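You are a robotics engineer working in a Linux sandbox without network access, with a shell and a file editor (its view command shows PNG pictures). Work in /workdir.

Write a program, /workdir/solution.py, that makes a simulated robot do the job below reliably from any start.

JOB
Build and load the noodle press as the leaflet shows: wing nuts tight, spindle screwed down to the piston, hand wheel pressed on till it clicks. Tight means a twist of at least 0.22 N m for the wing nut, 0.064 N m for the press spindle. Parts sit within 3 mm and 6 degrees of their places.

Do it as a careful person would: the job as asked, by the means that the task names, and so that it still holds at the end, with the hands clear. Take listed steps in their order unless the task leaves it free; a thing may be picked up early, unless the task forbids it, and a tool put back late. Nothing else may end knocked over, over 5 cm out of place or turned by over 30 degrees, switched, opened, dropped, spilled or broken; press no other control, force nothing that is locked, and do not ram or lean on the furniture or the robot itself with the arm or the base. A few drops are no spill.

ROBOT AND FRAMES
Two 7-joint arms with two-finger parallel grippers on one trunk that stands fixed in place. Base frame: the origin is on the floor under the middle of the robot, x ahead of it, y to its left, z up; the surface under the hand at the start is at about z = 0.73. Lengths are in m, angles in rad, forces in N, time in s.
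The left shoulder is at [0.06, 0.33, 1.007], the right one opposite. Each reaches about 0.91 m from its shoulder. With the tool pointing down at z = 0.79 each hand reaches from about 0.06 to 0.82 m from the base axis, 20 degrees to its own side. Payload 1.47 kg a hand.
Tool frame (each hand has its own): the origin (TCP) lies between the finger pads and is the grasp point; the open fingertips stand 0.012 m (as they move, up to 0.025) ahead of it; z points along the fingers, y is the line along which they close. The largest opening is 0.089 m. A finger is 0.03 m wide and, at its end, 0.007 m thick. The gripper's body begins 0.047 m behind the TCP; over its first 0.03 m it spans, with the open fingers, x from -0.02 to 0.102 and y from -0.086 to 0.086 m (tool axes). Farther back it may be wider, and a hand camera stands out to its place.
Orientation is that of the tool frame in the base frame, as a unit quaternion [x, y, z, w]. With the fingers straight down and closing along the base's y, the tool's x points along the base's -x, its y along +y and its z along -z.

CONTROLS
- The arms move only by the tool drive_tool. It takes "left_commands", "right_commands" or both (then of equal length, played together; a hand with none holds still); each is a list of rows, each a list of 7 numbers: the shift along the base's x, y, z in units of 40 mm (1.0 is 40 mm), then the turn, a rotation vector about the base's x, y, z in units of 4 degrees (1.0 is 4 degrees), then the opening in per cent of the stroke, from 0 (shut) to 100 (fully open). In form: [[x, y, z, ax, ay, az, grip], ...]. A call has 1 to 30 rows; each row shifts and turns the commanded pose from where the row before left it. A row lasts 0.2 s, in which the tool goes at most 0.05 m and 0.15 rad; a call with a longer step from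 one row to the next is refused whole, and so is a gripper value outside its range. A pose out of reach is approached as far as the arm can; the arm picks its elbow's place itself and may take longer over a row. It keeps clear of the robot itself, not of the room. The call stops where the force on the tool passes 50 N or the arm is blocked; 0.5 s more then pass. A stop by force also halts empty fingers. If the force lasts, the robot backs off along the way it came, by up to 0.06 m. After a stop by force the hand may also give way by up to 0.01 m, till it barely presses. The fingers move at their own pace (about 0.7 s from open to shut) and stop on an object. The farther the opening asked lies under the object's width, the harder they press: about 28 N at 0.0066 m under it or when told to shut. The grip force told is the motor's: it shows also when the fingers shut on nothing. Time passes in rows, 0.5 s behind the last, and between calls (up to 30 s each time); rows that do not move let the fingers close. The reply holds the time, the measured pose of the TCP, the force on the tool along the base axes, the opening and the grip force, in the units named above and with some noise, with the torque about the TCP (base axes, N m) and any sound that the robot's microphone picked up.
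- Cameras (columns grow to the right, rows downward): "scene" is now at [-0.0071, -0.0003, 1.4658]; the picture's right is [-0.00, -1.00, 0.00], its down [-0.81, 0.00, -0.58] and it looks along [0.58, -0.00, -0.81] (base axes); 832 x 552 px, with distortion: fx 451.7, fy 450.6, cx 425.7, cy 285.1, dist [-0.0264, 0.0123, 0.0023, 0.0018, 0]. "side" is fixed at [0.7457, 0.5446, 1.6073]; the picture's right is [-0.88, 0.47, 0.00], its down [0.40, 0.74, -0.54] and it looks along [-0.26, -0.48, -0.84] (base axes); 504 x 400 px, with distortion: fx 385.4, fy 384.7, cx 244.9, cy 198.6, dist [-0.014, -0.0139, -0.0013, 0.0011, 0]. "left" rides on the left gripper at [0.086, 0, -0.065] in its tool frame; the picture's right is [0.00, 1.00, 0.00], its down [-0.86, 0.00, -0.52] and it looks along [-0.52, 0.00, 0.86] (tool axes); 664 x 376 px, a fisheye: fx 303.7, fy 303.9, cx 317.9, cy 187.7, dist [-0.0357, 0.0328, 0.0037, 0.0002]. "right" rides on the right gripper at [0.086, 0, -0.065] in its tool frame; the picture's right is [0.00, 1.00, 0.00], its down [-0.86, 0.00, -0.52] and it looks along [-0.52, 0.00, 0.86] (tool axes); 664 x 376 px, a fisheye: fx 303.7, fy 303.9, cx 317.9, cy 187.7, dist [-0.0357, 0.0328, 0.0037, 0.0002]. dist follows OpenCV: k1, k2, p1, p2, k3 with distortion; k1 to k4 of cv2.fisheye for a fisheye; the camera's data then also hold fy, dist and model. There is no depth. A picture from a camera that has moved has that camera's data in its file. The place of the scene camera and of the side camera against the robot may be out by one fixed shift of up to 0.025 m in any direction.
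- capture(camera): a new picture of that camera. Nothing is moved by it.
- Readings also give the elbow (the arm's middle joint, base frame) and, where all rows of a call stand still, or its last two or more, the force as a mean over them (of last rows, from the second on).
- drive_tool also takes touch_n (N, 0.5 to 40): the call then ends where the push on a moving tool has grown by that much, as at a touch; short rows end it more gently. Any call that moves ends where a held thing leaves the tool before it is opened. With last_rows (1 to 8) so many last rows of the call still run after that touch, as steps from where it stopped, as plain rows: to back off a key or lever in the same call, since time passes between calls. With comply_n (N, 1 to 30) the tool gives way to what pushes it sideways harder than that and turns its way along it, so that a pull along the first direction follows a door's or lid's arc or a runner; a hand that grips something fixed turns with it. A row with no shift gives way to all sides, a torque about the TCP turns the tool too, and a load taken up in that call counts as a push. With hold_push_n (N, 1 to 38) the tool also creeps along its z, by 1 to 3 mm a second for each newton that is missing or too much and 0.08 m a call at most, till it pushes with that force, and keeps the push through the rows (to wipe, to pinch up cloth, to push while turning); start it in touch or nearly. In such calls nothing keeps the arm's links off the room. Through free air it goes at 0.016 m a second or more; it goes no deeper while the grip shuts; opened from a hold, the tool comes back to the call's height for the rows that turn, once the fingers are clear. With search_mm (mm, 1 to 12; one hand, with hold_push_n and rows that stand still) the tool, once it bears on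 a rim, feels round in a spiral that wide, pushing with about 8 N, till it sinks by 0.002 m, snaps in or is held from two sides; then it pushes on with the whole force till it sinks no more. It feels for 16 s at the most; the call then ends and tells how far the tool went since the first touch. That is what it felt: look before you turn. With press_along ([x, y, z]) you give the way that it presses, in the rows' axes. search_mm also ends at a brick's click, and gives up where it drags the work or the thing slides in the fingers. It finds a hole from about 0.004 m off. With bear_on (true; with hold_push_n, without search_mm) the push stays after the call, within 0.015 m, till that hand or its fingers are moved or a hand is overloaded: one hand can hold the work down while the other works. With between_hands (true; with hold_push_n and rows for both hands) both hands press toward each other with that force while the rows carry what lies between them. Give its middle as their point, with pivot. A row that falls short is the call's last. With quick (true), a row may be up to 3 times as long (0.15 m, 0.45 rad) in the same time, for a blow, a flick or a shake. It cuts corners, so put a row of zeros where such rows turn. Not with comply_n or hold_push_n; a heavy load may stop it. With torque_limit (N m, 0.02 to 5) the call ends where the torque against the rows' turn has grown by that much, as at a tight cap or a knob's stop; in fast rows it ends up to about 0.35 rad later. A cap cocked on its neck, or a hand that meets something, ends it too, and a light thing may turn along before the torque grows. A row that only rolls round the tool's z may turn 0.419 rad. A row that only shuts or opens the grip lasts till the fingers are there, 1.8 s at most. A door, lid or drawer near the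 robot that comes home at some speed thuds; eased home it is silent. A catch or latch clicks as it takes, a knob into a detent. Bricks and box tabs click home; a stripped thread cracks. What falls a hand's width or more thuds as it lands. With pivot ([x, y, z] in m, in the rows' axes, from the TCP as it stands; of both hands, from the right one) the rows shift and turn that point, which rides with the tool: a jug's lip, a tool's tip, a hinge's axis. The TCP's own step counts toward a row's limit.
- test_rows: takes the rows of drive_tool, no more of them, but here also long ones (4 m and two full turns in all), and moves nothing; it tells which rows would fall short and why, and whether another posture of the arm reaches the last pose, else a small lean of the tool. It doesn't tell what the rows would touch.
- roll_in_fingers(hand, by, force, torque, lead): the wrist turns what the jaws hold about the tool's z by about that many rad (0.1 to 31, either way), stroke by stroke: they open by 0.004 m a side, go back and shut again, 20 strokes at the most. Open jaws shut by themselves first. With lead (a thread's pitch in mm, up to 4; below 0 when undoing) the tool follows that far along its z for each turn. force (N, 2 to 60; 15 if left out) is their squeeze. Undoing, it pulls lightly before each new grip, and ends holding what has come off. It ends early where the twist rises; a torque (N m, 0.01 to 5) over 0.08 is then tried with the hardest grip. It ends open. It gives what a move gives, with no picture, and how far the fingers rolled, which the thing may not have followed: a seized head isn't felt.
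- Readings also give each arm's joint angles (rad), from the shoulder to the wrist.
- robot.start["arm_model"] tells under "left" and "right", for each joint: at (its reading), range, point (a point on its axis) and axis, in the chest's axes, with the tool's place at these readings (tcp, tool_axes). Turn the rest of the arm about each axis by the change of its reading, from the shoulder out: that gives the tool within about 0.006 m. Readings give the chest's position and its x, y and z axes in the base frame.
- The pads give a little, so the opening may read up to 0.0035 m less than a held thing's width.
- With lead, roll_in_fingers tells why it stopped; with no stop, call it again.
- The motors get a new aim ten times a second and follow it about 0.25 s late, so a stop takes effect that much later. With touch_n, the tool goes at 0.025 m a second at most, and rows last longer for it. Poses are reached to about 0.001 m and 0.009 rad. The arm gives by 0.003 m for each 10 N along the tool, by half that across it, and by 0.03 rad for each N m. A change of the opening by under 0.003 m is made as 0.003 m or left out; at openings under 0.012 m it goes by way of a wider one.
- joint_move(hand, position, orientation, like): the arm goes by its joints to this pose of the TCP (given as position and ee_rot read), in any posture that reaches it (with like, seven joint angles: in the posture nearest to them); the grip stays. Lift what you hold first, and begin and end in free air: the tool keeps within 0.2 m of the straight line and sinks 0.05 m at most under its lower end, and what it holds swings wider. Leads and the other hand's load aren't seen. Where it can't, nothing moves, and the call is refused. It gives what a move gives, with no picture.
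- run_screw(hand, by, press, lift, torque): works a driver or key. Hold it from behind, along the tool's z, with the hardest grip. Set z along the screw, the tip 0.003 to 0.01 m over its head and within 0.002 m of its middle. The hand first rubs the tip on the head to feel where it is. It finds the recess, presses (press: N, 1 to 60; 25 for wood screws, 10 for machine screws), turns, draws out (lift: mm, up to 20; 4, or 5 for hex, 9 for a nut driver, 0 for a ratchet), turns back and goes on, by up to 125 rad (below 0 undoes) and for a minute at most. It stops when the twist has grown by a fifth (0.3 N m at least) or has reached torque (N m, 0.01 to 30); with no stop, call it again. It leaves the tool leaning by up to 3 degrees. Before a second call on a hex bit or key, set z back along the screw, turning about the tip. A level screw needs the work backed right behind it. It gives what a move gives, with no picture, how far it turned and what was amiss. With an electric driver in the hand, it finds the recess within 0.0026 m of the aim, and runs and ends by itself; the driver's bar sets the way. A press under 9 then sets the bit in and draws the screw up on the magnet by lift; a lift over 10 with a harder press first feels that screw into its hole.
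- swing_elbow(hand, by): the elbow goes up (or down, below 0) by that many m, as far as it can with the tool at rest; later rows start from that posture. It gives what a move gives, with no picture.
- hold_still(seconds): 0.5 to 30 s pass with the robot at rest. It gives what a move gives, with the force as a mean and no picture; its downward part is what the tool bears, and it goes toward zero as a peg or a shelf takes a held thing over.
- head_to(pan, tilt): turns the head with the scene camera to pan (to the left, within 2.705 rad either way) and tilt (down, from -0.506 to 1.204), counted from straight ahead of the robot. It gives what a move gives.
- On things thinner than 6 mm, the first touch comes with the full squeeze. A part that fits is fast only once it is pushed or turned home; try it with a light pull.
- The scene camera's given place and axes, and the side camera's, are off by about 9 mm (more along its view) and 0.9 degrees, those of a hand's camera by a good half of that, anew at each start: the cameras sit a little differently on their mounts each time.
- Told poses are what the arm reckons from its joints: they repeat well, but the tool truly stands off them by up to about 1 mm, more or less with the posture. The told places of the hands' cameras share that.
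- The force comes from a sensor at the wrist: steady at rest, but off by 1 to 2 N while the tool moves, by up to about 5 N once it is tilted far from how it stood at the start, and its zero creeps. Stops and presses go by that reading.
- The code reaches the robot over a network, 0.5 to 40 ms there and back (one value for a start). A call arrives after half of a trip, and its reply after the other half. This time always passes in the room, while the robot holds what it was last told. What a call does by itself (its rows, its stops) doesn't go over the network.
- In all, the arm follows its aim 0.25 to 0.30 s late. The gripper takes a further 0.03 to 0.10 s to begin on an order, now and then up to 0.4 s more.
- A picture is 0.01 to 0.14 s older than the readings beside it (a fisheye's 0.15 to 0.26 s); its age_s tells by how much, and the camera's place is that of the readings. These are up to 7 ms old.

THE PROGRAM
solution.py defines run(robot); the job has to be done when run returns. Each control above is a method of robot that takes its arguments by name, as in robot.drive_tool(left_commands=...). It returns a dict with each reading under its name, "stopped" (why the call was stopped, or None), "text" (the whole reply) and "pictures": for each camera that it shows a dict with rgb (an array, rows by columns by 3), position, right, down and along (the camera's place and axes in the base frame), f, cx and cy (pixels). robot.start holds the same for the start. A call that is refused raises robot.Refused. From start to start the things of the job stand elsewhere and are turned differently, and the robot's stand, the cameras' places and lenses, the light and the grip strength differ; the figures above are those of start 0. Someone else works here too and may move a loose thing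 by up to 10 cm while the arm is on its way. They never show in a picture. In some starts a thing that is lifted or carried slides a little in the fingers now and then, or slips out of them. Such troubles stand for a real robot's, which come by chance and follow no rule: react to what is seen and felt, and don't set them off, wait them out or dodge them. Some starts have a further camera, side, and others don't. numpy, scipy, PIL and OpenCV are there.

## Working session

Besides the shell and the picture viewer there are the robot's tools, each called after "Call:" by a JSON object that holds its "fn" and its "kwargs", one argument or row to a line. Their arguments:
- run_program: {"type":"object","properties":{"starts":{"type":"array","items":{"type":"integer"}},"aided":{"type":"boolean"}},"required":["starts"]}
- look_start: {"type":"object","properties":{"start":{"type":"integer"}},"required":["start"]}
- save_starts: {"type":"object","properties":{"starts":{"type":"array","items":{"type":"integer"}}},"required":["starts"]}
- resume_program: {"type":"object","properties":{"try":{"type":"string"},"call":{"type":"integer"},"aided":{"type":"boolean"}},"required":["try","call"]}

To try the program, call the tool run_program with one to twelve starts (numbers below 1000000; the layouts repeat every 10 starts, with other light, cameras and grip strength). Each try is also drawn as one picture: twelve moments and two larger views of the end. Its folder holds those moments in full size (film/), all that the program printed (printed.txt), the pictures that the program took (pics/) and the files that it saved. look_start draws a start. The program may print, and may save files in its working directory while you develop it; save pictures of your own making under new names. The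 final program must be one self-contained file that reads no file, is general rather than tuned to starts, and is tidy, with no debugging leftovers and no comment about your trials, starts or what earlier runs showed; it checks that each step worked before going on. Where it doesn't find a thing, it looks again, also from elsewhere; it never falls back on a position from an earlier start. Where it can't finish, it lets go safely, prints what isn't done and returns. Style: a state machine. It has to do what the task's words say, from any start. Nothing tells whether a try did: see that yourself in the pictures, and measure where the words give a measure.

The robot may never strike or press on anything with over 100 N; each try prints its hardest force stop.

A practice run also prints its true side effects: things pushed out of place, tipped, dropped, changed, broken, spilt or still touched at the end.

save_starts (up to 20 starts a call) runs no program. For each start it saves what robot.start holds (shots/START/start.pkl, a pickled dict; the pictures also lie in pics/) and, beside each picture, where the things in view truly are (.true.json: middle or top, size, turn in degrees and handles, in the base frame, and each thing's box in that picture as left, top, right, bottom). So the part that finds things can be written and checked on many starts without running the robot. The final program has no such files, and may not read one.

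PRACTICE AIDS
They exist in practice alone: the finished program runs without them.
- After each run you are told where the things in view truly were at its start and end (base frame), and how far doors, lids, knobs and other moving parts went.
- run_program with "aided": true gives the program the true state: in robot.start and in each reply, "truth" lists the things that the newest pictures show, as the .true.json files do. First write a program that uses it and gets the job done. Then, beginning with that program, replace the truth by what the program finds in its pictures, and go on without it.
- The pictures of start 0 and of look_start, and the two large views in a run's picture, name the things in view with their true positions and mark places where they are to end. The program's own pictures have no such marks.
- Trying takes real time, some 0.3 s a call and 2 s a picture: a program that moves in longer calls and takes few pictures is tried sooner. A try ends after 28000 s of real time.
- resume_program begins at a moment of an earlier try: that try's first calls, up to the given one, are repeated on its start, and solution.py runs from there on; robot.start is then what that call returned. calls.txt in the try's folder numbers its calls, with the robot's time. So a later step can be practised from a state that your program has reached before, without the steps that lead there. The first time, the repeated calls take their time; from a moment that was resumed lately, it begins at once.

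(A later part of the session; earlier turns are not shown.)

```bash
cd /workdir; cat src/00_head.py src/10_geometry.py src/20_parts.py
```

```text
"""Builds and loads the noodle press as its leaflet shows."""

import functools
import itertools
from dataclasses import dataclass, field, replace

import cv2
import numpy as np
from scipy.optimize import least_squares
from scipy.spatial import cKDTree
from scipy.spatial.transform import Rotation

# ---------------------------------------------------------------- geometry

UP = np.array([0.0, 0.0, 1.0])
SKIN_STEP = 0.004
EDGE_STEP = 0.003
GRAZE = 0.0003
RANDOM = np.random.default_rng(0)


def frame(position=(0, 0, 0), rotation=None):
    pose = np.eye(4)
    pose[:3, 3] = position
    if rotation is not None:
        pose[:3, :3] = rotation
    return pose


def turn(axes, *degrees):
    return frame(rotation=Rotation.from_euler(axes, np.squeeze(degrees), degrees=True).as_matrix())


def standing(x, y, z, yaw=0.0):
    return frame((x, y, z)) @ turn("z", yaw)


def carry(pose, points):
    return np.asarray(points) @ pose[:3, :3].T + pose[:3, 3]


def shifted(pose, shift):
    return frame(shift) @ pose


def twisted(pose, twist):
    """The pose shifted by twist[:3] and turned about its own origin by twist[3:]."""
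    return frame(pose[:3, 3] + twist[:3], Rotation.from_rotvec(twist[3:]).as_matrix() @ pose[:3, :3])


def yaw_of(pose):
    """Heading of the x axis in degrees, taken from the y axis so that a lean does not disturb it."""
    return np.degrees(np.arctan2(-pose[0, 1], pose[1, 1]))


def tilt_of(pose):
    return np.degrees(np.arccos(np.clip(pose[2, 2], -1, 1)))


def gap(a, b):
    return float(np.linalg.norm(a[:3, 3] - b[:3, 3]))


def wrapped(degrees, period=360.0):
    return (degrees + period / 2) % period - period / 2


def spaced(low, high, step):
    return np.linspace(low, high, max(2, int(np.ceil(abs(high - low) / step)) + 1))


def grid(*axes):
    return np.stack(np.meshgrid(*axes, indexing="ij"), -1).reshape(-1, len(axes))


def noise(*size):
    return RANDOM.standard_normal(size)


def segment(a, b):
    """Points inside the line from a to b, each with the line's direction."""
    a, b = np.asarray(a, float), np.asarray(b, float)
    length = np.linalg.norm(b - a)
    count = max(1, int(length / EDGE_STEP))
    along = (np.arange(count)[:, None] + 0.5) / count
    return np.hstack([a + along * (b - a), np.tile((b - a) / length, (count, 1))])


class Tube:
    """An upright cylinder with an optional bore."""

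    def __init__(self, colour, outer, inner, low, high, x=0.0, y=0.0, drawn=True):
        self.colour, self.outer, self.inner, self.low, self.high = colour, outer, inner, low, high
        self.centre, self.drawn = np.array([x, y, 0.0]), drawn

    def circle(self, radius, z, step):
        count = max(16, int(2 * np.pi * radius / step))
        angle = np.arange(count) * 2 * np.pi / count
        cos, sin = np.cos(angle), np.sin(angle)
        return np.column_stack([self.centre[0] + radius * cos, self.centre[1] + radius * sin, z + 0 * cos,
                                -sin, cos, 0 * cos])

    def edges(self):
        radii = [self.outer, self.inner] if self.inner else [self.outer]
        return np.vstack([self.circle(r, z, EDGE_STEP) for r in radii for z in (self.low, self.high)])

    def patches(self):
        """Small convex pieces that make up the solid, each by its corners."""
        rims = np.stack([self.circle(r, z, np.inf)[:, :3] for r in (self.outer, self.inner) for z in (self.low, self.high)], 1)
        return np.hstack([rims, np.roll(rims, 1, 0)])

    def outline(self, eye):
        away = eye[:2] - self.centre[:2]
        distance = np.linalg.norm(away)
        if distance < 1.5 * self.outer:
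            return []
        angles = np.arctan2(away[1], away[0]) + np.arccos(self.outer / distance) * np.array([-1, 1])
        feet = [self.centre + self.outer * np.array([np.cos(a), np.sin(a), 0]) for a in angles]
        return [segment(foot + self.low * UP, foot + self.high * UP) for foot in feet]

    def skin(self):
        walls = [(r, z) for r in (self.outer, self.inner) if r for z in spaced(self.low, self.high, SKIN_STEP)]
        ends = [(r, z) for r in spaced(self.inner, self.outer, SKIN_STEP) for z in (self.low, self.high)]
        return np.vstack([self.circle(r, z, SKIN_STEP)[:, :3] for r, z in sorted(set(walls + ends))])

    def distance(self, points):
        """How far the points are at least outside the solid; below zero inside it."""
        radius = np.linalg.norm(points[:, :2] - self.centre[:2], axis=1)
        bore = self.inner - radius if self.inner else radius - self.outer
        return np.max([radius - self.outer, bore, self.low - points[:, 2], points[:, 2] - self.high], 0)

    def blocks(self, start, ray):
        start = start - self.centre
        a = (ray[:, :2] ** 2).sum(1) + 1e-12
        b = (start[:, :2] * ray[:, :2]).sum(1)
        c = (start[:, :2] ** 2).sum(1)

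        def within(radius):
            root = np.sqrt(np.maximum(b * b - a * (c - radius * radius), 0))
            return (-b - root) / a, (-b + root) / a

        ends = (np.array([[self.low + GRAZE], [self.high - GRAZE]]) - start[:, 2]) / (ray[:, 2] + 1e-12)
        enter, leave = within(self.outer - GRAZE)
        enter = np.maximum(np.maximum(enter, ends.min(0)), 0)
        leave = np.minimum(np.minimum(leave, ends.max(0)), 1)
        if not self.inner:
            return leave > enter
        bore_in, bore_out = within(self.inner + GRAZE)
        return (leave > enter) & ((enter < bore_in) | (leave > bore_out))


class Prism:
    """A convex outline in the x-z plane, drawn out along y."""

    def __init__(self, colour, corners, y_low, y_high, drawn=True):
        self.colour, self.drawn = colour, drawn
        self.sides = (min(y_low, y_high), max(y_low, y_high))
        self.corners = np.array(corners, float)
        self.spans = list(zip(self.corners, np.roll(self.corners, -1, 0)))
        planes = [[0, -1, 0, self.sides[0]], [0, 1, 0, -self.sides[1]]]
        for a, b in self.spans:
            normal = np.array([b[1] - a[1], a[0] - b[0]]) / np.linalg.norm(b - a)
            normal *= np.sign(normal @ (a - self.corners.mean(0)))
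            planes.append([normal[0], 0, normal[1], -normal @ a])
        self.planes = np.array(planes)
        self.vertices = np.array([(x, y, z) for x, z in corners for y in self.sides])

    def edges(self):
        lines = [segment((a[0], y, a[1]), (b[0], y, b[1])) for a, b in self.spans for y in self.sides]
        return np.vstack(lines + [segment((x, self.sides[0], z), (x, self.sides[1], z)) for x, z in self.corners])

    def patches(self):
        return self.edges()[None, :, :3]

    def outline(self, eye):
        return []

    def skin(self):
        low, high = self.corners.min(0), self.corners.max(0)
        ends = grid(spaced(low[0], high[0], SKIN_STEP), self.sides, spaced(low[1], high[1], SKIN_STEP))
        rim = np.vstack([a + spaced(0, 1, SKIN_STEP / np.linalg.norm(b - a))[1:, None] * (b - a) for a, b in self.spans])
        walls = [np.insert(rim, 1, y, axis=1) for y in spaced(*self.sides, SKIN_STEP)[1:-1]]
        return np.vstack([ends[self.distance(ends) < 1e-6], *walls])

    def distance(self, points):
        return (self.planes[:, :3] @ points.T + self.planes[:, 3:]).max(0)

    def blocks(self, start, ray):
        speed = ray @ self.planes[:, :3].T + 1e-12
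        cross = -(start @ self.planes[:, :3].T + self.planes[:, 3] + GRAZE) / speed
        return np.where(speed > 0, cross, 1).min(1) > np.where(speed < 0, cross, 0).max(1)


def box(colour, xs, ys, zs, drawn=True):
    return Prism(colour, [(xs[0], zs[0]), (xs[1], zs[0]), (xs[1], zs[1]), (xs[0], zs[1])], *ys, drawn)


class Shape:
    """A rigid union of solids, with the edges that a camera can see on it and points all over its surface."""

    def __init__(self, *solids):
        self.solids = solids
        skins = [solid.skin() for solid in solids]
        skins = [skin[~self.buried(skin, solid, -1e-4)] for solid, skin in zip(solids, skins)]
        self.skin = np.vstack(skins)
        self.colours = np.concatenate([[solid.colour] * len(skin) for solid, skin in zip(solids, skins)])
        self.low, self.high = self.skin.min(0), self.skin.max(0)
        self.middle = (self.low + self.high) / 2
        self.radius = np.linalg.norm(self.skin - self.middle, axis=1).max()
        self.round = all(isinstance(solid, Tube) for solid in solids)

    def fixed_edges(self):
        return np.vstack([self.exposed(solid, solid.edges()) for solid in self.solids if solid.drawn])

    def halo(self):
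        """Points in the air close around the shape."""
        points = grid(*[spaced(low - 0.007, high + 0.007, 0.003) for low, high in zip(self.low, self.high)])
        return points[self.holds(points, 0.007) & ~self.holds(points, 0.003)]

    def buried(self, points, own, margin):
        return np.any([np.zeros(len(points), bool)] + [s.distance(points) < margin for s in self.solids if s is not own], 0)

    def exposed(self, solid, edges):
        return edges[~self.buried(edges[:, :3], solid, 1e-4)]

    def edges(self, eye):
        outlines = [self.exposed(s, line) for s in self.solids if s.drawn for line in s.outline(eye)]
        return np.vstack([self.fixed_edges, *outlines])

    def holds(self, points, margin=0.0):
        return self.buried(points, None, margin)

    def hides(self, pose, points, eye):
        """Which of the points this shape, standing at the pose, hides from the eye."""
        rays = eye - points
        to_middle = carry(pose, self.middle) - points
        along = np.clip((to_middle * rays).sum(1) / (rays * rays).sum(1), 0, 1)
        near = np.linalg.norm(to_middle - along[:, None] * rays, axis=1) < self.radius
        if near.any():
            start, ray = carry(np.linalg.inv(pose), points[near]), rays[near] @ pose[:3, :3]
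            near[near] = np.any([solid.blocks(start, ray) for solid in self.solids], 0)
        return near


# ---------------------------------------------------------------- the parts and the hand

TABLE = 0.730
PLATE = 0.014
RING_TOP = PLATE + 0.004
ROD_X, ROD_Y, ROD_TOP = 0.095, 0.013, 0.176
DIE_X, DIE_Y = 0.0885, -0.0315
EYE = 0.012
RIB = 0.024
SIDES = (-1, 1)


def die(colour):
    return Shape(Tube(colour, 0.026, 0.0213, 0.012, 0.024), Tube(colour, 0.0205, 0.017, 0, 0.0119),
                 Tube(colour, 0.0212, 0.017, 0.012, 0.014, drawn=False), Tube(colour, 0.017, 0, 0, 0.003, drawn=False))


def cross_piece(outer, inner, height):
    """The yoke or the bridge: a middle ring with a bar and an eye on either side."""
    bars = [box("steel", (side * (outer - 0.004), side * 0.086), (-0.0105, 0.0105), (0, EYE)) for side in SIDES]
    eyes = [Tube("steel", 0.0147, 0.005, 0, EYE, x=side * ROD_X) for side in SIDES]
    return Shape(Tube("steel", outer, inner, 0, height), *bars, *eyes)


def wing(side):
    corners = [(0.008, 0.001), (0.020, 0.009), (0.021, 0.0215), (0.012, 0.0215), (0.008, 0.010)]
    return Prism("brass", [(side * x, z) for x, z in corners], -0.002, 0.002)


SHAPES = {
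    "base": Shape(Tube("green", 0.0425, 0.0395, PLATE, RING_TOP - 0.001, y=ROD_Y),
                  box("green", (-0.125, 0.125), (-0.065, 0.065), (0, PLATE - 0.002)),
                  box("green", (-0.123, 0.123), (-0.063, 0.063), (0.001, PLATE), drawn=False),
                  *[Tube("green", 0.0252, 0.022, PLATE, RING_TOP, side * DIE_X, DIE_Y) for side in SIDES],
                  *[Tube("chrome", 0.004, 0, PLATE, ROD_TOP, side * ROD_X, ROD_Y) for side in SIDES]),
    "rod": Shape(Tube("chrome", 0.004, 0, PLATE, ROD_TOP)),
    "stand": Shape(Tube("beech", 0.018, 0.0067, 0.012, 0.041, x=0.045),
                   box("beech", (-0.085, 0.085), (-0.035, 0.035), (0, 0.012)),
                   box("beech", (-0.046, -0.034), (-0.028, 0.028), (0.012, RIB))),
    "bowl": Shape(Tube("blue", 0.045, 0.042, 0.026, 0.029), Tube("white", 0.043, 0.040, 0.016, 0.0259, drawn=False),
                  Tube("white", 0.040, 0.037, 0.003, 0.016, drawn=False), Tube("white", 0.037, 0, 0, 0.003, drawn=False)),
    "sieve": Shape(Tube("bamboo", 0.0295, 0.0265, 0, 0.038), Tube("bamboo", 0.0264, 0, 0.001, 0.003, drawn=False)),
    "short pillar": Shape(Tube("walnut", 0.0123, 0.005, 0, 0.050)),
    "long pillar": Shape(Tube("walnut", 0.0123, 0.005, 0, 0.070)),
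    "yoke": cross_piece(0.0293, 0.0217, EYE),
    "bridge": cross_piece(0.016, 0.0065, 0.020),
    "brass die": die("brass"),
    "copper die": die("copper"),
    "black die": die("black"),
    "seal": Shape(Tube("red", 0.020, 0.017, 0, 0.004)),
    "barrel": Shape(Tube("brass", 0.020, 0.0173, 0, 0.050)),
    "dough": Shape(Tube("white", 0.016, 0, 0.003, 0.045), Tube("white", 0.013, 0, 0, 0.048)),
    "piston": Shape(Tube("walnut", 0.0165, 0, 0, 0.024)),
    "wing nut": Shape(Tube("brass", 0.009, 0.0043, 0, 0.010), wing(-1), wing(1)),
    "spindle": Shape(Tube("chrome", 0.014, 0, 0.0521, 0.064), Tube("chrome", 0.005, 0, 0, 0.016),
                     Tube("chrome", 0.006, 0, 0.016, 0.052), Tube("chrome", 0.0048, 0, 0.0641, 0.075)),
    "wheel": Shape(Tube("red", 0.029, 0.022, 0, 0.013), Tube("red", 0.0116, 0.0053, 0, 0.014),
                   Tube("red", 0.0219, 0.0117, 0.001, 0.008, drawn=False)),
    "leaflet": Shape(Prism("white", [(0, 0), (0.165, 0), (0.165, 0.286)], -0.212, 0.212)),
}

# Brightness, red over green and green over blue of each material, as logarithms against the table's: middle and spread.
TINTS = {
    "table": ((-0.2, 0.01, 0.02), (0.5, 0.05, 0.09)),
    "side table": ((-0.3, -0.40, -0.10), (0.5, 0.10, 0.10)),
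    "brass": ((-0.70, 0.15, 0.65), (0.6, 0.12, 0.28)),
    "copper": ((-0.90, 0.52, 0.23), (0.6, 0.18, 0.20)),
    "black": ((-1.20, -0.10, -0.26), (0.6, 0.08, 0.12)),
    "steel": ((-0.25, -0.10, -0.24), (0.6, 0.05, 0.08)),
    "chrome": ((-0.35, -0.08, -0.17), (0.6, 0.05, 0.09)),
    "white": ((0.00, -0.07, -0.17), (0.4, 0.04, 0.06)),
    "blue": ((-0.30, -0.11, -0.33), (0.5, 0.06, 0.12)),
    "walnut": ((-0.65, 0.24, 0.13), (0.5, 0.08, 0.12)),
    "red": ((-0.85, 0.75, -0.08), (0.5, 0.30, 0.18)),
    "bamboo": ((-0.70, 0.08, 0.16), (0.4, 0.05, 0.10)),
    "beech": ((-0.30, 0.14, 0.10), (0.4, 0.07, 0.10)),
    "green": ((-0.90, -0.32, -0.14), (0.5, 0.08, 0.10)),
}


def likeness(tint, colour):
    middle, spread = TINTS[colour]
    return np.exp((tint - np.float32(middle)) ** 2 @ (-0.5 / np.float32(spread) ** 2))


@dataclass(eq=False)
class Thing:
    kind: str
    pose: np.ndarray
    score: float = 0.0
    missing: bool = False

    @property
    def shape(self):
        return SHAPES[self.kind]

    @property
    def middle(self):
        return carry(self.pose, self.shape.middle)

    @property
    def skin(self):
        return carry(self.pose, self.shape.skin)

    def holds(self, points, margin=0.0):
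        return self.shape.holds(carry(np.linalg.inv(self.pose), points), margin)


FULL_OPENING = 0.089
FINGERS = [4, 5, 8, 9]


def fingertip(opening):
    """How far the fingertips stand ahead of the TCP: the fingers swing on links."""
    return np.sqrt(0.055 ** 2 - (opening / 2 - 0.009) ** 2) - 0.0296


@functools.cache
def hand_shape(opening_mm):
    half, tip = opening_mm / 2000, fingertip(opening_mm / 1000)
    knuckle = np.interp(half, (0, 0.0155, 0.029, 0.0445), (0.055, 0.068, 0.077, 0.087))
    solids = [Prism("dark", [(-0.022, -0.047), (0.022, -0.047), (0.038, -0.14), (0.038, -0.17), (-0.038, -0.17),
                             (-0.038, -0.14)], -0.053, 0.053),
              box("dark", (-0.058, -0.028), (-0.018, 0.018), (-0.135, -0.087)),
              Prism("dark", [(0.076, -0.076), (0.098, -0.063), (0.113, -0.088), (0.091, -0.101)], -0.014, 0.014),
              Prism("dark", [(0.036, -0.116), (0.082, -0.089), (0.088, -0.098), (0.038, -0.129)], -0.006, 0.006)]
    for side in SIDES:
        solids += [box("dark", (-0.015, 0.015), (side * half, side * (half + 0.007)), (tip - 0.008, tip)),
                   box("dark", (-0.016, 0.016), (side * half, side * (half + 0.013)), (tip - 0.045, tip - 0.008)),
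                   box("dark", (-0.015, 0.015), (side * half, side * (half + 0.026)), (tip - 0.066, tip - 0.042)),
                   box("dark", (-0.009, 0.009), (side * (half + 0.02), side * knuckle), (tip - 0.092, tip - 0.056))]
    return Shape(*solids)
```

```bash
cd /workdir; cat src/30_view.py src/40_mount.py
```

```text
# ---------------------------------------------------------------- pictures

SHADES = np.float32([[1 / 3, 1 / 3, 1 / 3], [1, -1, 0], [0, 1, -1]])


def sampled(image, pixels):
    flat = pixels.reshape(-1, 2).astype(np.float32)
    padded = np.resize(flat, (-(-len(flat) // 1024), 1024, 2))
    values = cv2.remap(image, padded, None, cv2.INTER_LINEAR, borderMode=cv2.BORDER_REPLICATE)
    return values.reshape(-1, *image.shape[2:])[:len(flat)].reshape(*pixels.shape[:-1], *image.shape[2:]).astype(np.float32)


def as_bytes(*shares):
    return (255 * np.dstack(shares) + 0.5).astype(np.uint8)


class View:
    """One picture of a hand camera, with the hand's pose and opening when it was taken."""

    def __init__(self, picture, tool, opening, mount):
        axes = np.column_stack([picture["right"], picture["down"], picture["along"]])
        self.told = frame(picture["position"], Rotation.from_matrix(axes).as_matrix())
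        self.pose = self.told @ mount
        self.tool, self.opening = tool, opening
        self.focal = np.array([picture["f"], picture["fy"]])
        self.centre = np.array([picture["cx"], picture["cy"]])
        self.lens = np.r_[np.asarray(picture["dist"])[::-1], 1.0]
        self.rgb = np.asarray(picture["rgb"])
        smooth = cv2.GaussianBlur(self.rgb.astype(np.float32), (0, 0), 0.8)
        dx, dy = (cv2.Sobel(smooth, cv2.CV_32F, *order, scale=1 / 8) for order in ((1, 0), (0, 1)))
        tensor = np.dstack([(dx * dx).sum(2), (dx * dy).sum(2), (dy * dy).sum(2), (0.025 * (smooth.mean(2) + 40)) ** 2])
        self.tensor = (tensor * np.minimum(8, 32000 / (tensor[..., 0] + tensor[..., 2] + 1))[..., None]).round().astype(np.int16)
        self.smooth = smooth.round().astype(np.uint8)
        self.open_sky = self.unmasked()

    @property
    def eye(self):
        return self.pose[:3, 3]

    def table(self):
        """The colour of the bare table in this picture."""
        pixels = self.project(grid(spaced(0.25, 0.78, 0.008), spaced(-0.4, 0.45, 0.008), [TABLE]))
        colours = sampled(self.smooth, pixels[self.covers(pixels)])
        wooden = (colours[:, 0] > 1.1 * colours[:, 2]) & (colours[:, 0] > colours[:, 1]) & (colours[:, 1] > 60)
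        return np.median(colours[wooden], 0) if wooden.sum() > 50 else np.array([165.0, 148.0, 115.0])

    def tint(self, colours):
        """For each colour: its brightness, red over green and green over blue, as logarithms against the table's."""
        return np.log((colours + np.float32(8)) / np.float32(self.table + 8)) @ SHADES.T

    def outline(self, things, wanted=lambda solid: True):
        """1 where the wanted solids of the things lie in the picture."""
        mask = np.zeros(self.rgb.shape[:2], np.uint8)
        for thing in things:
            for solid in filter(wanted, thing.shape.solids):
                pixels = self.project(carry(thing.pose, solid.patches))
                for spot in pixels.round().astype(np.int32):
                    cv2.fillConvexPoly(mask, cv2.convexHull(spot), 1)
        return cv2.dilate(mask, np.ones((5, 5)))

    def hide(self, thing):
        self.open_sky = self.open_sky * (1 - self.outline([thing]))

    def project(self, points):
        eye, axes, lens, focal, centre = (values.astype(points.dtype) for values in
                                          (self.eye, self.pose[:3, :3], self.lens, self.focal, self.centre))
        local = (points - eye) @ axes
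        across = np.hypot(local[..., 0], local[..., 1]) + 1e-12
        angle = np.minimum(np.arctan2(across, local[..., 2]), 1.5)
        return local[..., :2] * (angle * np.polyval(lens, angle * angle) / across)[..., None] * focal + centre

    def rays(self, pixels):
        """Unit directions in the camera's own axes."""
        flat = (pixels - self.centre) / self.focal
        bent = np.linalg.norm(flat, axis=1) + 1e-12
        angle = bent
        for _ in range(8):
            angle = bent / np.polyval(self.lens, angle * angle)
        return np.column_stack([flat * (np.sin(angle) / bent)[:, None], np.cos(angle)])

    def unmasked(self):
        """1 where the picture shows the room, 0 on the fingers and outside the lens's circle."""
        mask = np.zeros(self.rgb.shape[:2], np.uint8)
        cv2.circle(mask, tuple(int(c) for c in self.centre), int(1.03 * self.focal[0]), 1, -1)
        mask[:2] = mask[-2:] = mask[:, :2] = mask[:, -2:] = 0
        for solid in hand_shape(round(1000 * self.opening)).solids[4:]:
            outline = cv2.convexHull(self.project(carry(self.tool, solid.edges()[:, :3])).astype(np.int32))
            cv2.fillConvexPoly(mask, outline, 0)
        return cv2.erode(mask, np.ones((5, 5)))

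    def covers(self, pixels):
        return sampled(self.open_sky, pixels) > 0.5

    def nearness(self, points, distance):
        """A weight for each point: 1 up to the distance from the camera, falling quickly beyond."""
        away = points - np.float32(self.eye)
        return np.minimum(distance ** 2 / np.einsum("...i,...i", away, away), 1) ** 2


class Edges:
    """The visible edges of a shape in one view, each with the picture's edges that lie across it."""

    def __init__(self, view, shape, pose, others, reach, held=False):
        local = shape.edges(carry(np.linalg.inv(pose), view.eye))
        points, tangents = carry(pose, local[:, :3]), local[:, 3:] @ pose[:3, :3].T
        pixels = view.project(points)
        along = view.project(points + 1e-4 * tangents) - pixels
        scale = np.linalg.norm(view.focal) / np.sqrt(2) / np.linalg.norm(points - view.eye, axis=1)
        length = np.linalg.norm(along, axis=1)
        seen = (length > 0.25e-4 * scale) & (view.covers(pixels) | held)
        blockers = [(shape, pose), *others] + [(hand_shape(round(1000 * view.opening)), view.tool)] * held
        for blocker, where in blockers:
            seen[seen] = ~blocker.hides(where, points[seen], view.eye - 0.03 * (view.eye - pose[:3, 3]))
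        self.view, self.points, self.pixels, self.scale = view, points[seen], pixels[seen], scale[seen]
        self.normals = along[seen, ::-1] * (1, -1) / length[seen, None]
        moved = np.stack([view.project(self.points + 1e-4 * axis) - self.pixels for axis in np.eye(3)], 1)
        self.slopes = (moved * self.normals[:, None]).sum(2) / 1e-4
        self.offsets, self.weights = self.crossings(int(reach * scale.max()) + 4) if seen.any() else [np.zeros((0, 6))] * 2

    def crossings(self, span):
        """Offsets (pixels) and weights of the six clearest picture edges along each normal."""
        steps = np.arange(-span, span + 1)
        xx, xy, yy, noise = np.moveaxis(
            sampled(self.view.tensor, self.pixels[:, None] + steps[:, None] * self.normals[:, None]), 2, 0)
        nx, ny = self.normals[:, :1], self.normals[:, 1:]
        energy = np.maximum(xx * nx * nx + 2 * xy * nx * ny + yy * ny * ny, 0)
        clarity = np.maximum(2 * energy - xx - yy, 0) / (xx + yy + 3 * noise)
        before, here, after = (np.sqrt(energy[:, k:len(steps) - 2 + k]) for k in range(3))
        weights = clarity[:, 1:-1] * ((here > before) & (here >= after))
        offsets = steps[1:-1] + np.clip(0.5 * (after - before) / np.maximum(2 * here - before - after, 1e-6), -0.5, 0.5)
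        best = np.argsort(-weights, axis=1)[:, :6]
        return np.take_along_axis(offsets, best, 1), np.take_along_axis(weights, best, 1)

    def jacobian(self, origin):
        """How each edge moves across itself, in pixels, as the shape shifts and turns about the origin."""
        return np.hstack([self.slopes, np.cross(self.points - origin, self.slopes)])


def agreement(offsets, weights, moves, blur):
    return weights * np.exp(-0.5 * ((offsets - moves[..., None]) / blur) ** 2)


def aligned(jacobian, offsets, weights, start, stiffness, blurs):
    """The parameters that lay the model's edges on the picture's, by soft matching with a shrinking blur."""
    step = start
    for blur in blurs:
        match = agreement(offsets, weights, jacobian @ step, blur)
        total = match.sum(1)
        target, trust = (match * offsets).sum(1) / (total + 1e-9), total / (total + 0.15)
        step = np.linalg.solve(jacobian.T @ (jacobian * trust[:, None]) + np.diag(stiffness), jacobian.T @ (trust * target))
    return step


ON_TABLE = np.eye(6)[[0, 1, 5]]
SLIDING = np.eye(6)[:2]
UPRIGHT = np.eye(6)[[0, 1, 2, 5]]
FREE = np.eye(6)


def fit(shape, pose, views, freedoms, reach, others=(), held=False):
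    """The pose, within reach of the given one, whose edges match the views best, and the share that match."""
    score, turning = 0.0, np.abs(freedoms[:, 3:]).sum(1) > 0
    for scan in (reach, 0.0015, 0.0):
        edges = [Edges(view, shape, pose, others, scan, held) for view in views]
        offsets, weights = np.vstack([e.offsets for e in edges]), np.vstack([e.weights for e in edges])
        if len(offsets) < 12:
            return pose, 0.0
        jacobian = np.vstack([e.jacobian(pose[:3, 3]) for e in edges]) @ freedoms.T
        step = np.zeros(len(freedoms))
        if scan > 0.0015:
            pitch = max(0.0007, scan / 8)
            trials = grid(*[spaced(-scan, scan, pitch)] * 2)
            few = slice(None, None, 1 + len(offsets) // 400)
            blur = max(1.0, 0.6 * pitch * np.concatenate([e.scale for e in edges]).mean())
            trials = np.pad(trials, ((0, 0), (0, len(freedoms) - 2)))
            spread = np.where(turning, scan / shape.radius, scan) / 2
            for narrowing in (1.0, 0.5, 0.25, 0.0) if len(freedoms) > 2 else (0.0,):
                scores = agreement(offsets[few], weights[few], trials @ jacobian[few].T, blur).max(2).mean(1)
                leaders = trials[np.argsort(-scores)[:10]]
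                trials = np.vstack([leaders, np.repeat(leaders, 25, 0) + narrowing * spread * noise(250, len(freedoms))])
            step = leaders[0]
        stiffness = np.where(turning, 1 / 0.1 ** 2, 1 / 0.003 ** 2)
        step = aligned(jacobian, offsets, weights, step, stiffness, [2.0] * 4 + [1.4] * 4 + [1.0] * 5 if scan else [0.9] * 5)
        pose = twisted(pose, step @ freedoms)
        score = float(agreement(offsets, weights, jacobian @ step, 1.0).max(1).mean())
    return pose, score


# ---------------------------------------------------------------- how a camera sits on its mount

def matched_rays(views):
    """For each spot that two views both show: the two views' numbers and their rays toward it."""
    sift = cv2.SIFT_create(contrastThreshold=0.02, enable_precise_upscale=True)
    found = [sift.detectAndCompute(cv2.cvtColor(v.rgb, cv2.COLOR_RGB2GRAY), v.open_sky) for v in views]
    rays = [view.rays(cv2.KeyPoint_convert(spots)) for view, (spots, _) in zip(views, found)]
    pairs = [(i, j, rays[i][best.queryIdx], rays[j][best.trainIdx])
             for i, j in itertools.combinations(range(len(views)), 2)
             for best, second in cv2.BFMatcher().knnMatch(found[i][1], found[j][1], k=2)
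             if best.distance < 0.75 * second.distance]
    return [np.array(column) for column in zip(*pairs)]


def mount_from(views):
    """The correction to the camera's told pose that makes the rays of its views meet."""
    first, second, first_rays, second_rays = matched_rays(views)
    told = np.array([view.told for view in views])

    def misses(twist):
        poses = told @ twisted(np.eye(4), twist)
        a = np.einsum("nij,nj->ni", poses[first, :3, :3], first_rays)
        b = np.einsum("nij,nj->ni", poses[second, :3, :3], second_rays)
        between = poses[second, :3, 3] - poses[first, :3, 3]
        spread = np.sqrt((np.cross(a, between) ** 2 + np.cross(b, between) ** 2).sum(1))
        return views[0].focal[0] * (np.cross(a, b) * between).sum(1) / spread

    twist = np.zeros(6)
    for gate, scale in ((25, 3), (5, 1), (2.5, 0.5)):
        kept = np.abs(misses(twist)) < gate
        twist = least_squares(lambda x: misses(x)[kept], twist, loss="cauchy", f_scale=scale, x_scale=1e-3).x
    return twisted(np.eye(4), twist)


def landmarks(views):
    """The points of the room on which two views agree."""
    first, second, first_rays, second_rays = matched_rays(views)
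    poses = np.array([view.pose for view in views])
    a = np.einsum("nij,nj->ni", poses[first, :3, :3], first_rays)
    b = np.einsum("nij,nj->ni", poses[second, :3, :3], second_rays)
    between, normal = poses[second, :3, 3] - poses[first, :3, 3], np.cross(a, b)
    sine = np.linalg.norm(normal, axis=1) + 1e-9
    depth = (np.cross(between, b) * normal).sum(1) / sine ** 2
    good = (np.abs((between * normal).sum(1)) < 0.002 * sine) & (depth > 0) & (sine > 0.17)
    return (poses[first, :3, 3] + depth[:, None] * a)[good]


def find_leaflet(views):
    """The leaflet is the sloping plane that holds the most landmarks."""
    points = landmarks(views)
    points = points[(points[:, 2] > TABLE + 0.025) & (np.abs(points[:, 1]) < 0.42)]
    samples = points[RANDOM.integers(len(points), size=(300, 3))]
    normals = np.cross(samples[:, 1] - samples[:, 0], samples[:, 2] - samples[:, 0])
    normals /= np.linalg.norm(normals, axis=1, keepdims=True) + 1e-12
    near = np.abs(points @ normals.T - (samples[:, 0] * normals).sum(1)) < 0.002
    points = points[near[:, (near.sum(0) * (np.abs(normals[:, 2]) > 0.2)).argmax()]]
    points = points[cKDTree(points).query(points, 12)[0][:, -1] < 0.025]
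    middle = points.mean(0)
    normal = np.linalg.svd(points - middle, full_matrices=False)[2][2]
    normal *= np.sign(normal[0])
    pose = standing(middle[0], middle[1], TABLE, np.degrees(np.arctan2(normal[1], normal[0])))
    across = (points - middle) @ pose[:3, 1]
    foot = (middle[2] - TABLE) * normal[2] / np.linalg.norm(normal[:2])
    return Thing("leaflet", pose @ frame((foot, (across.min() + across.max()) / 2, 0)))
```

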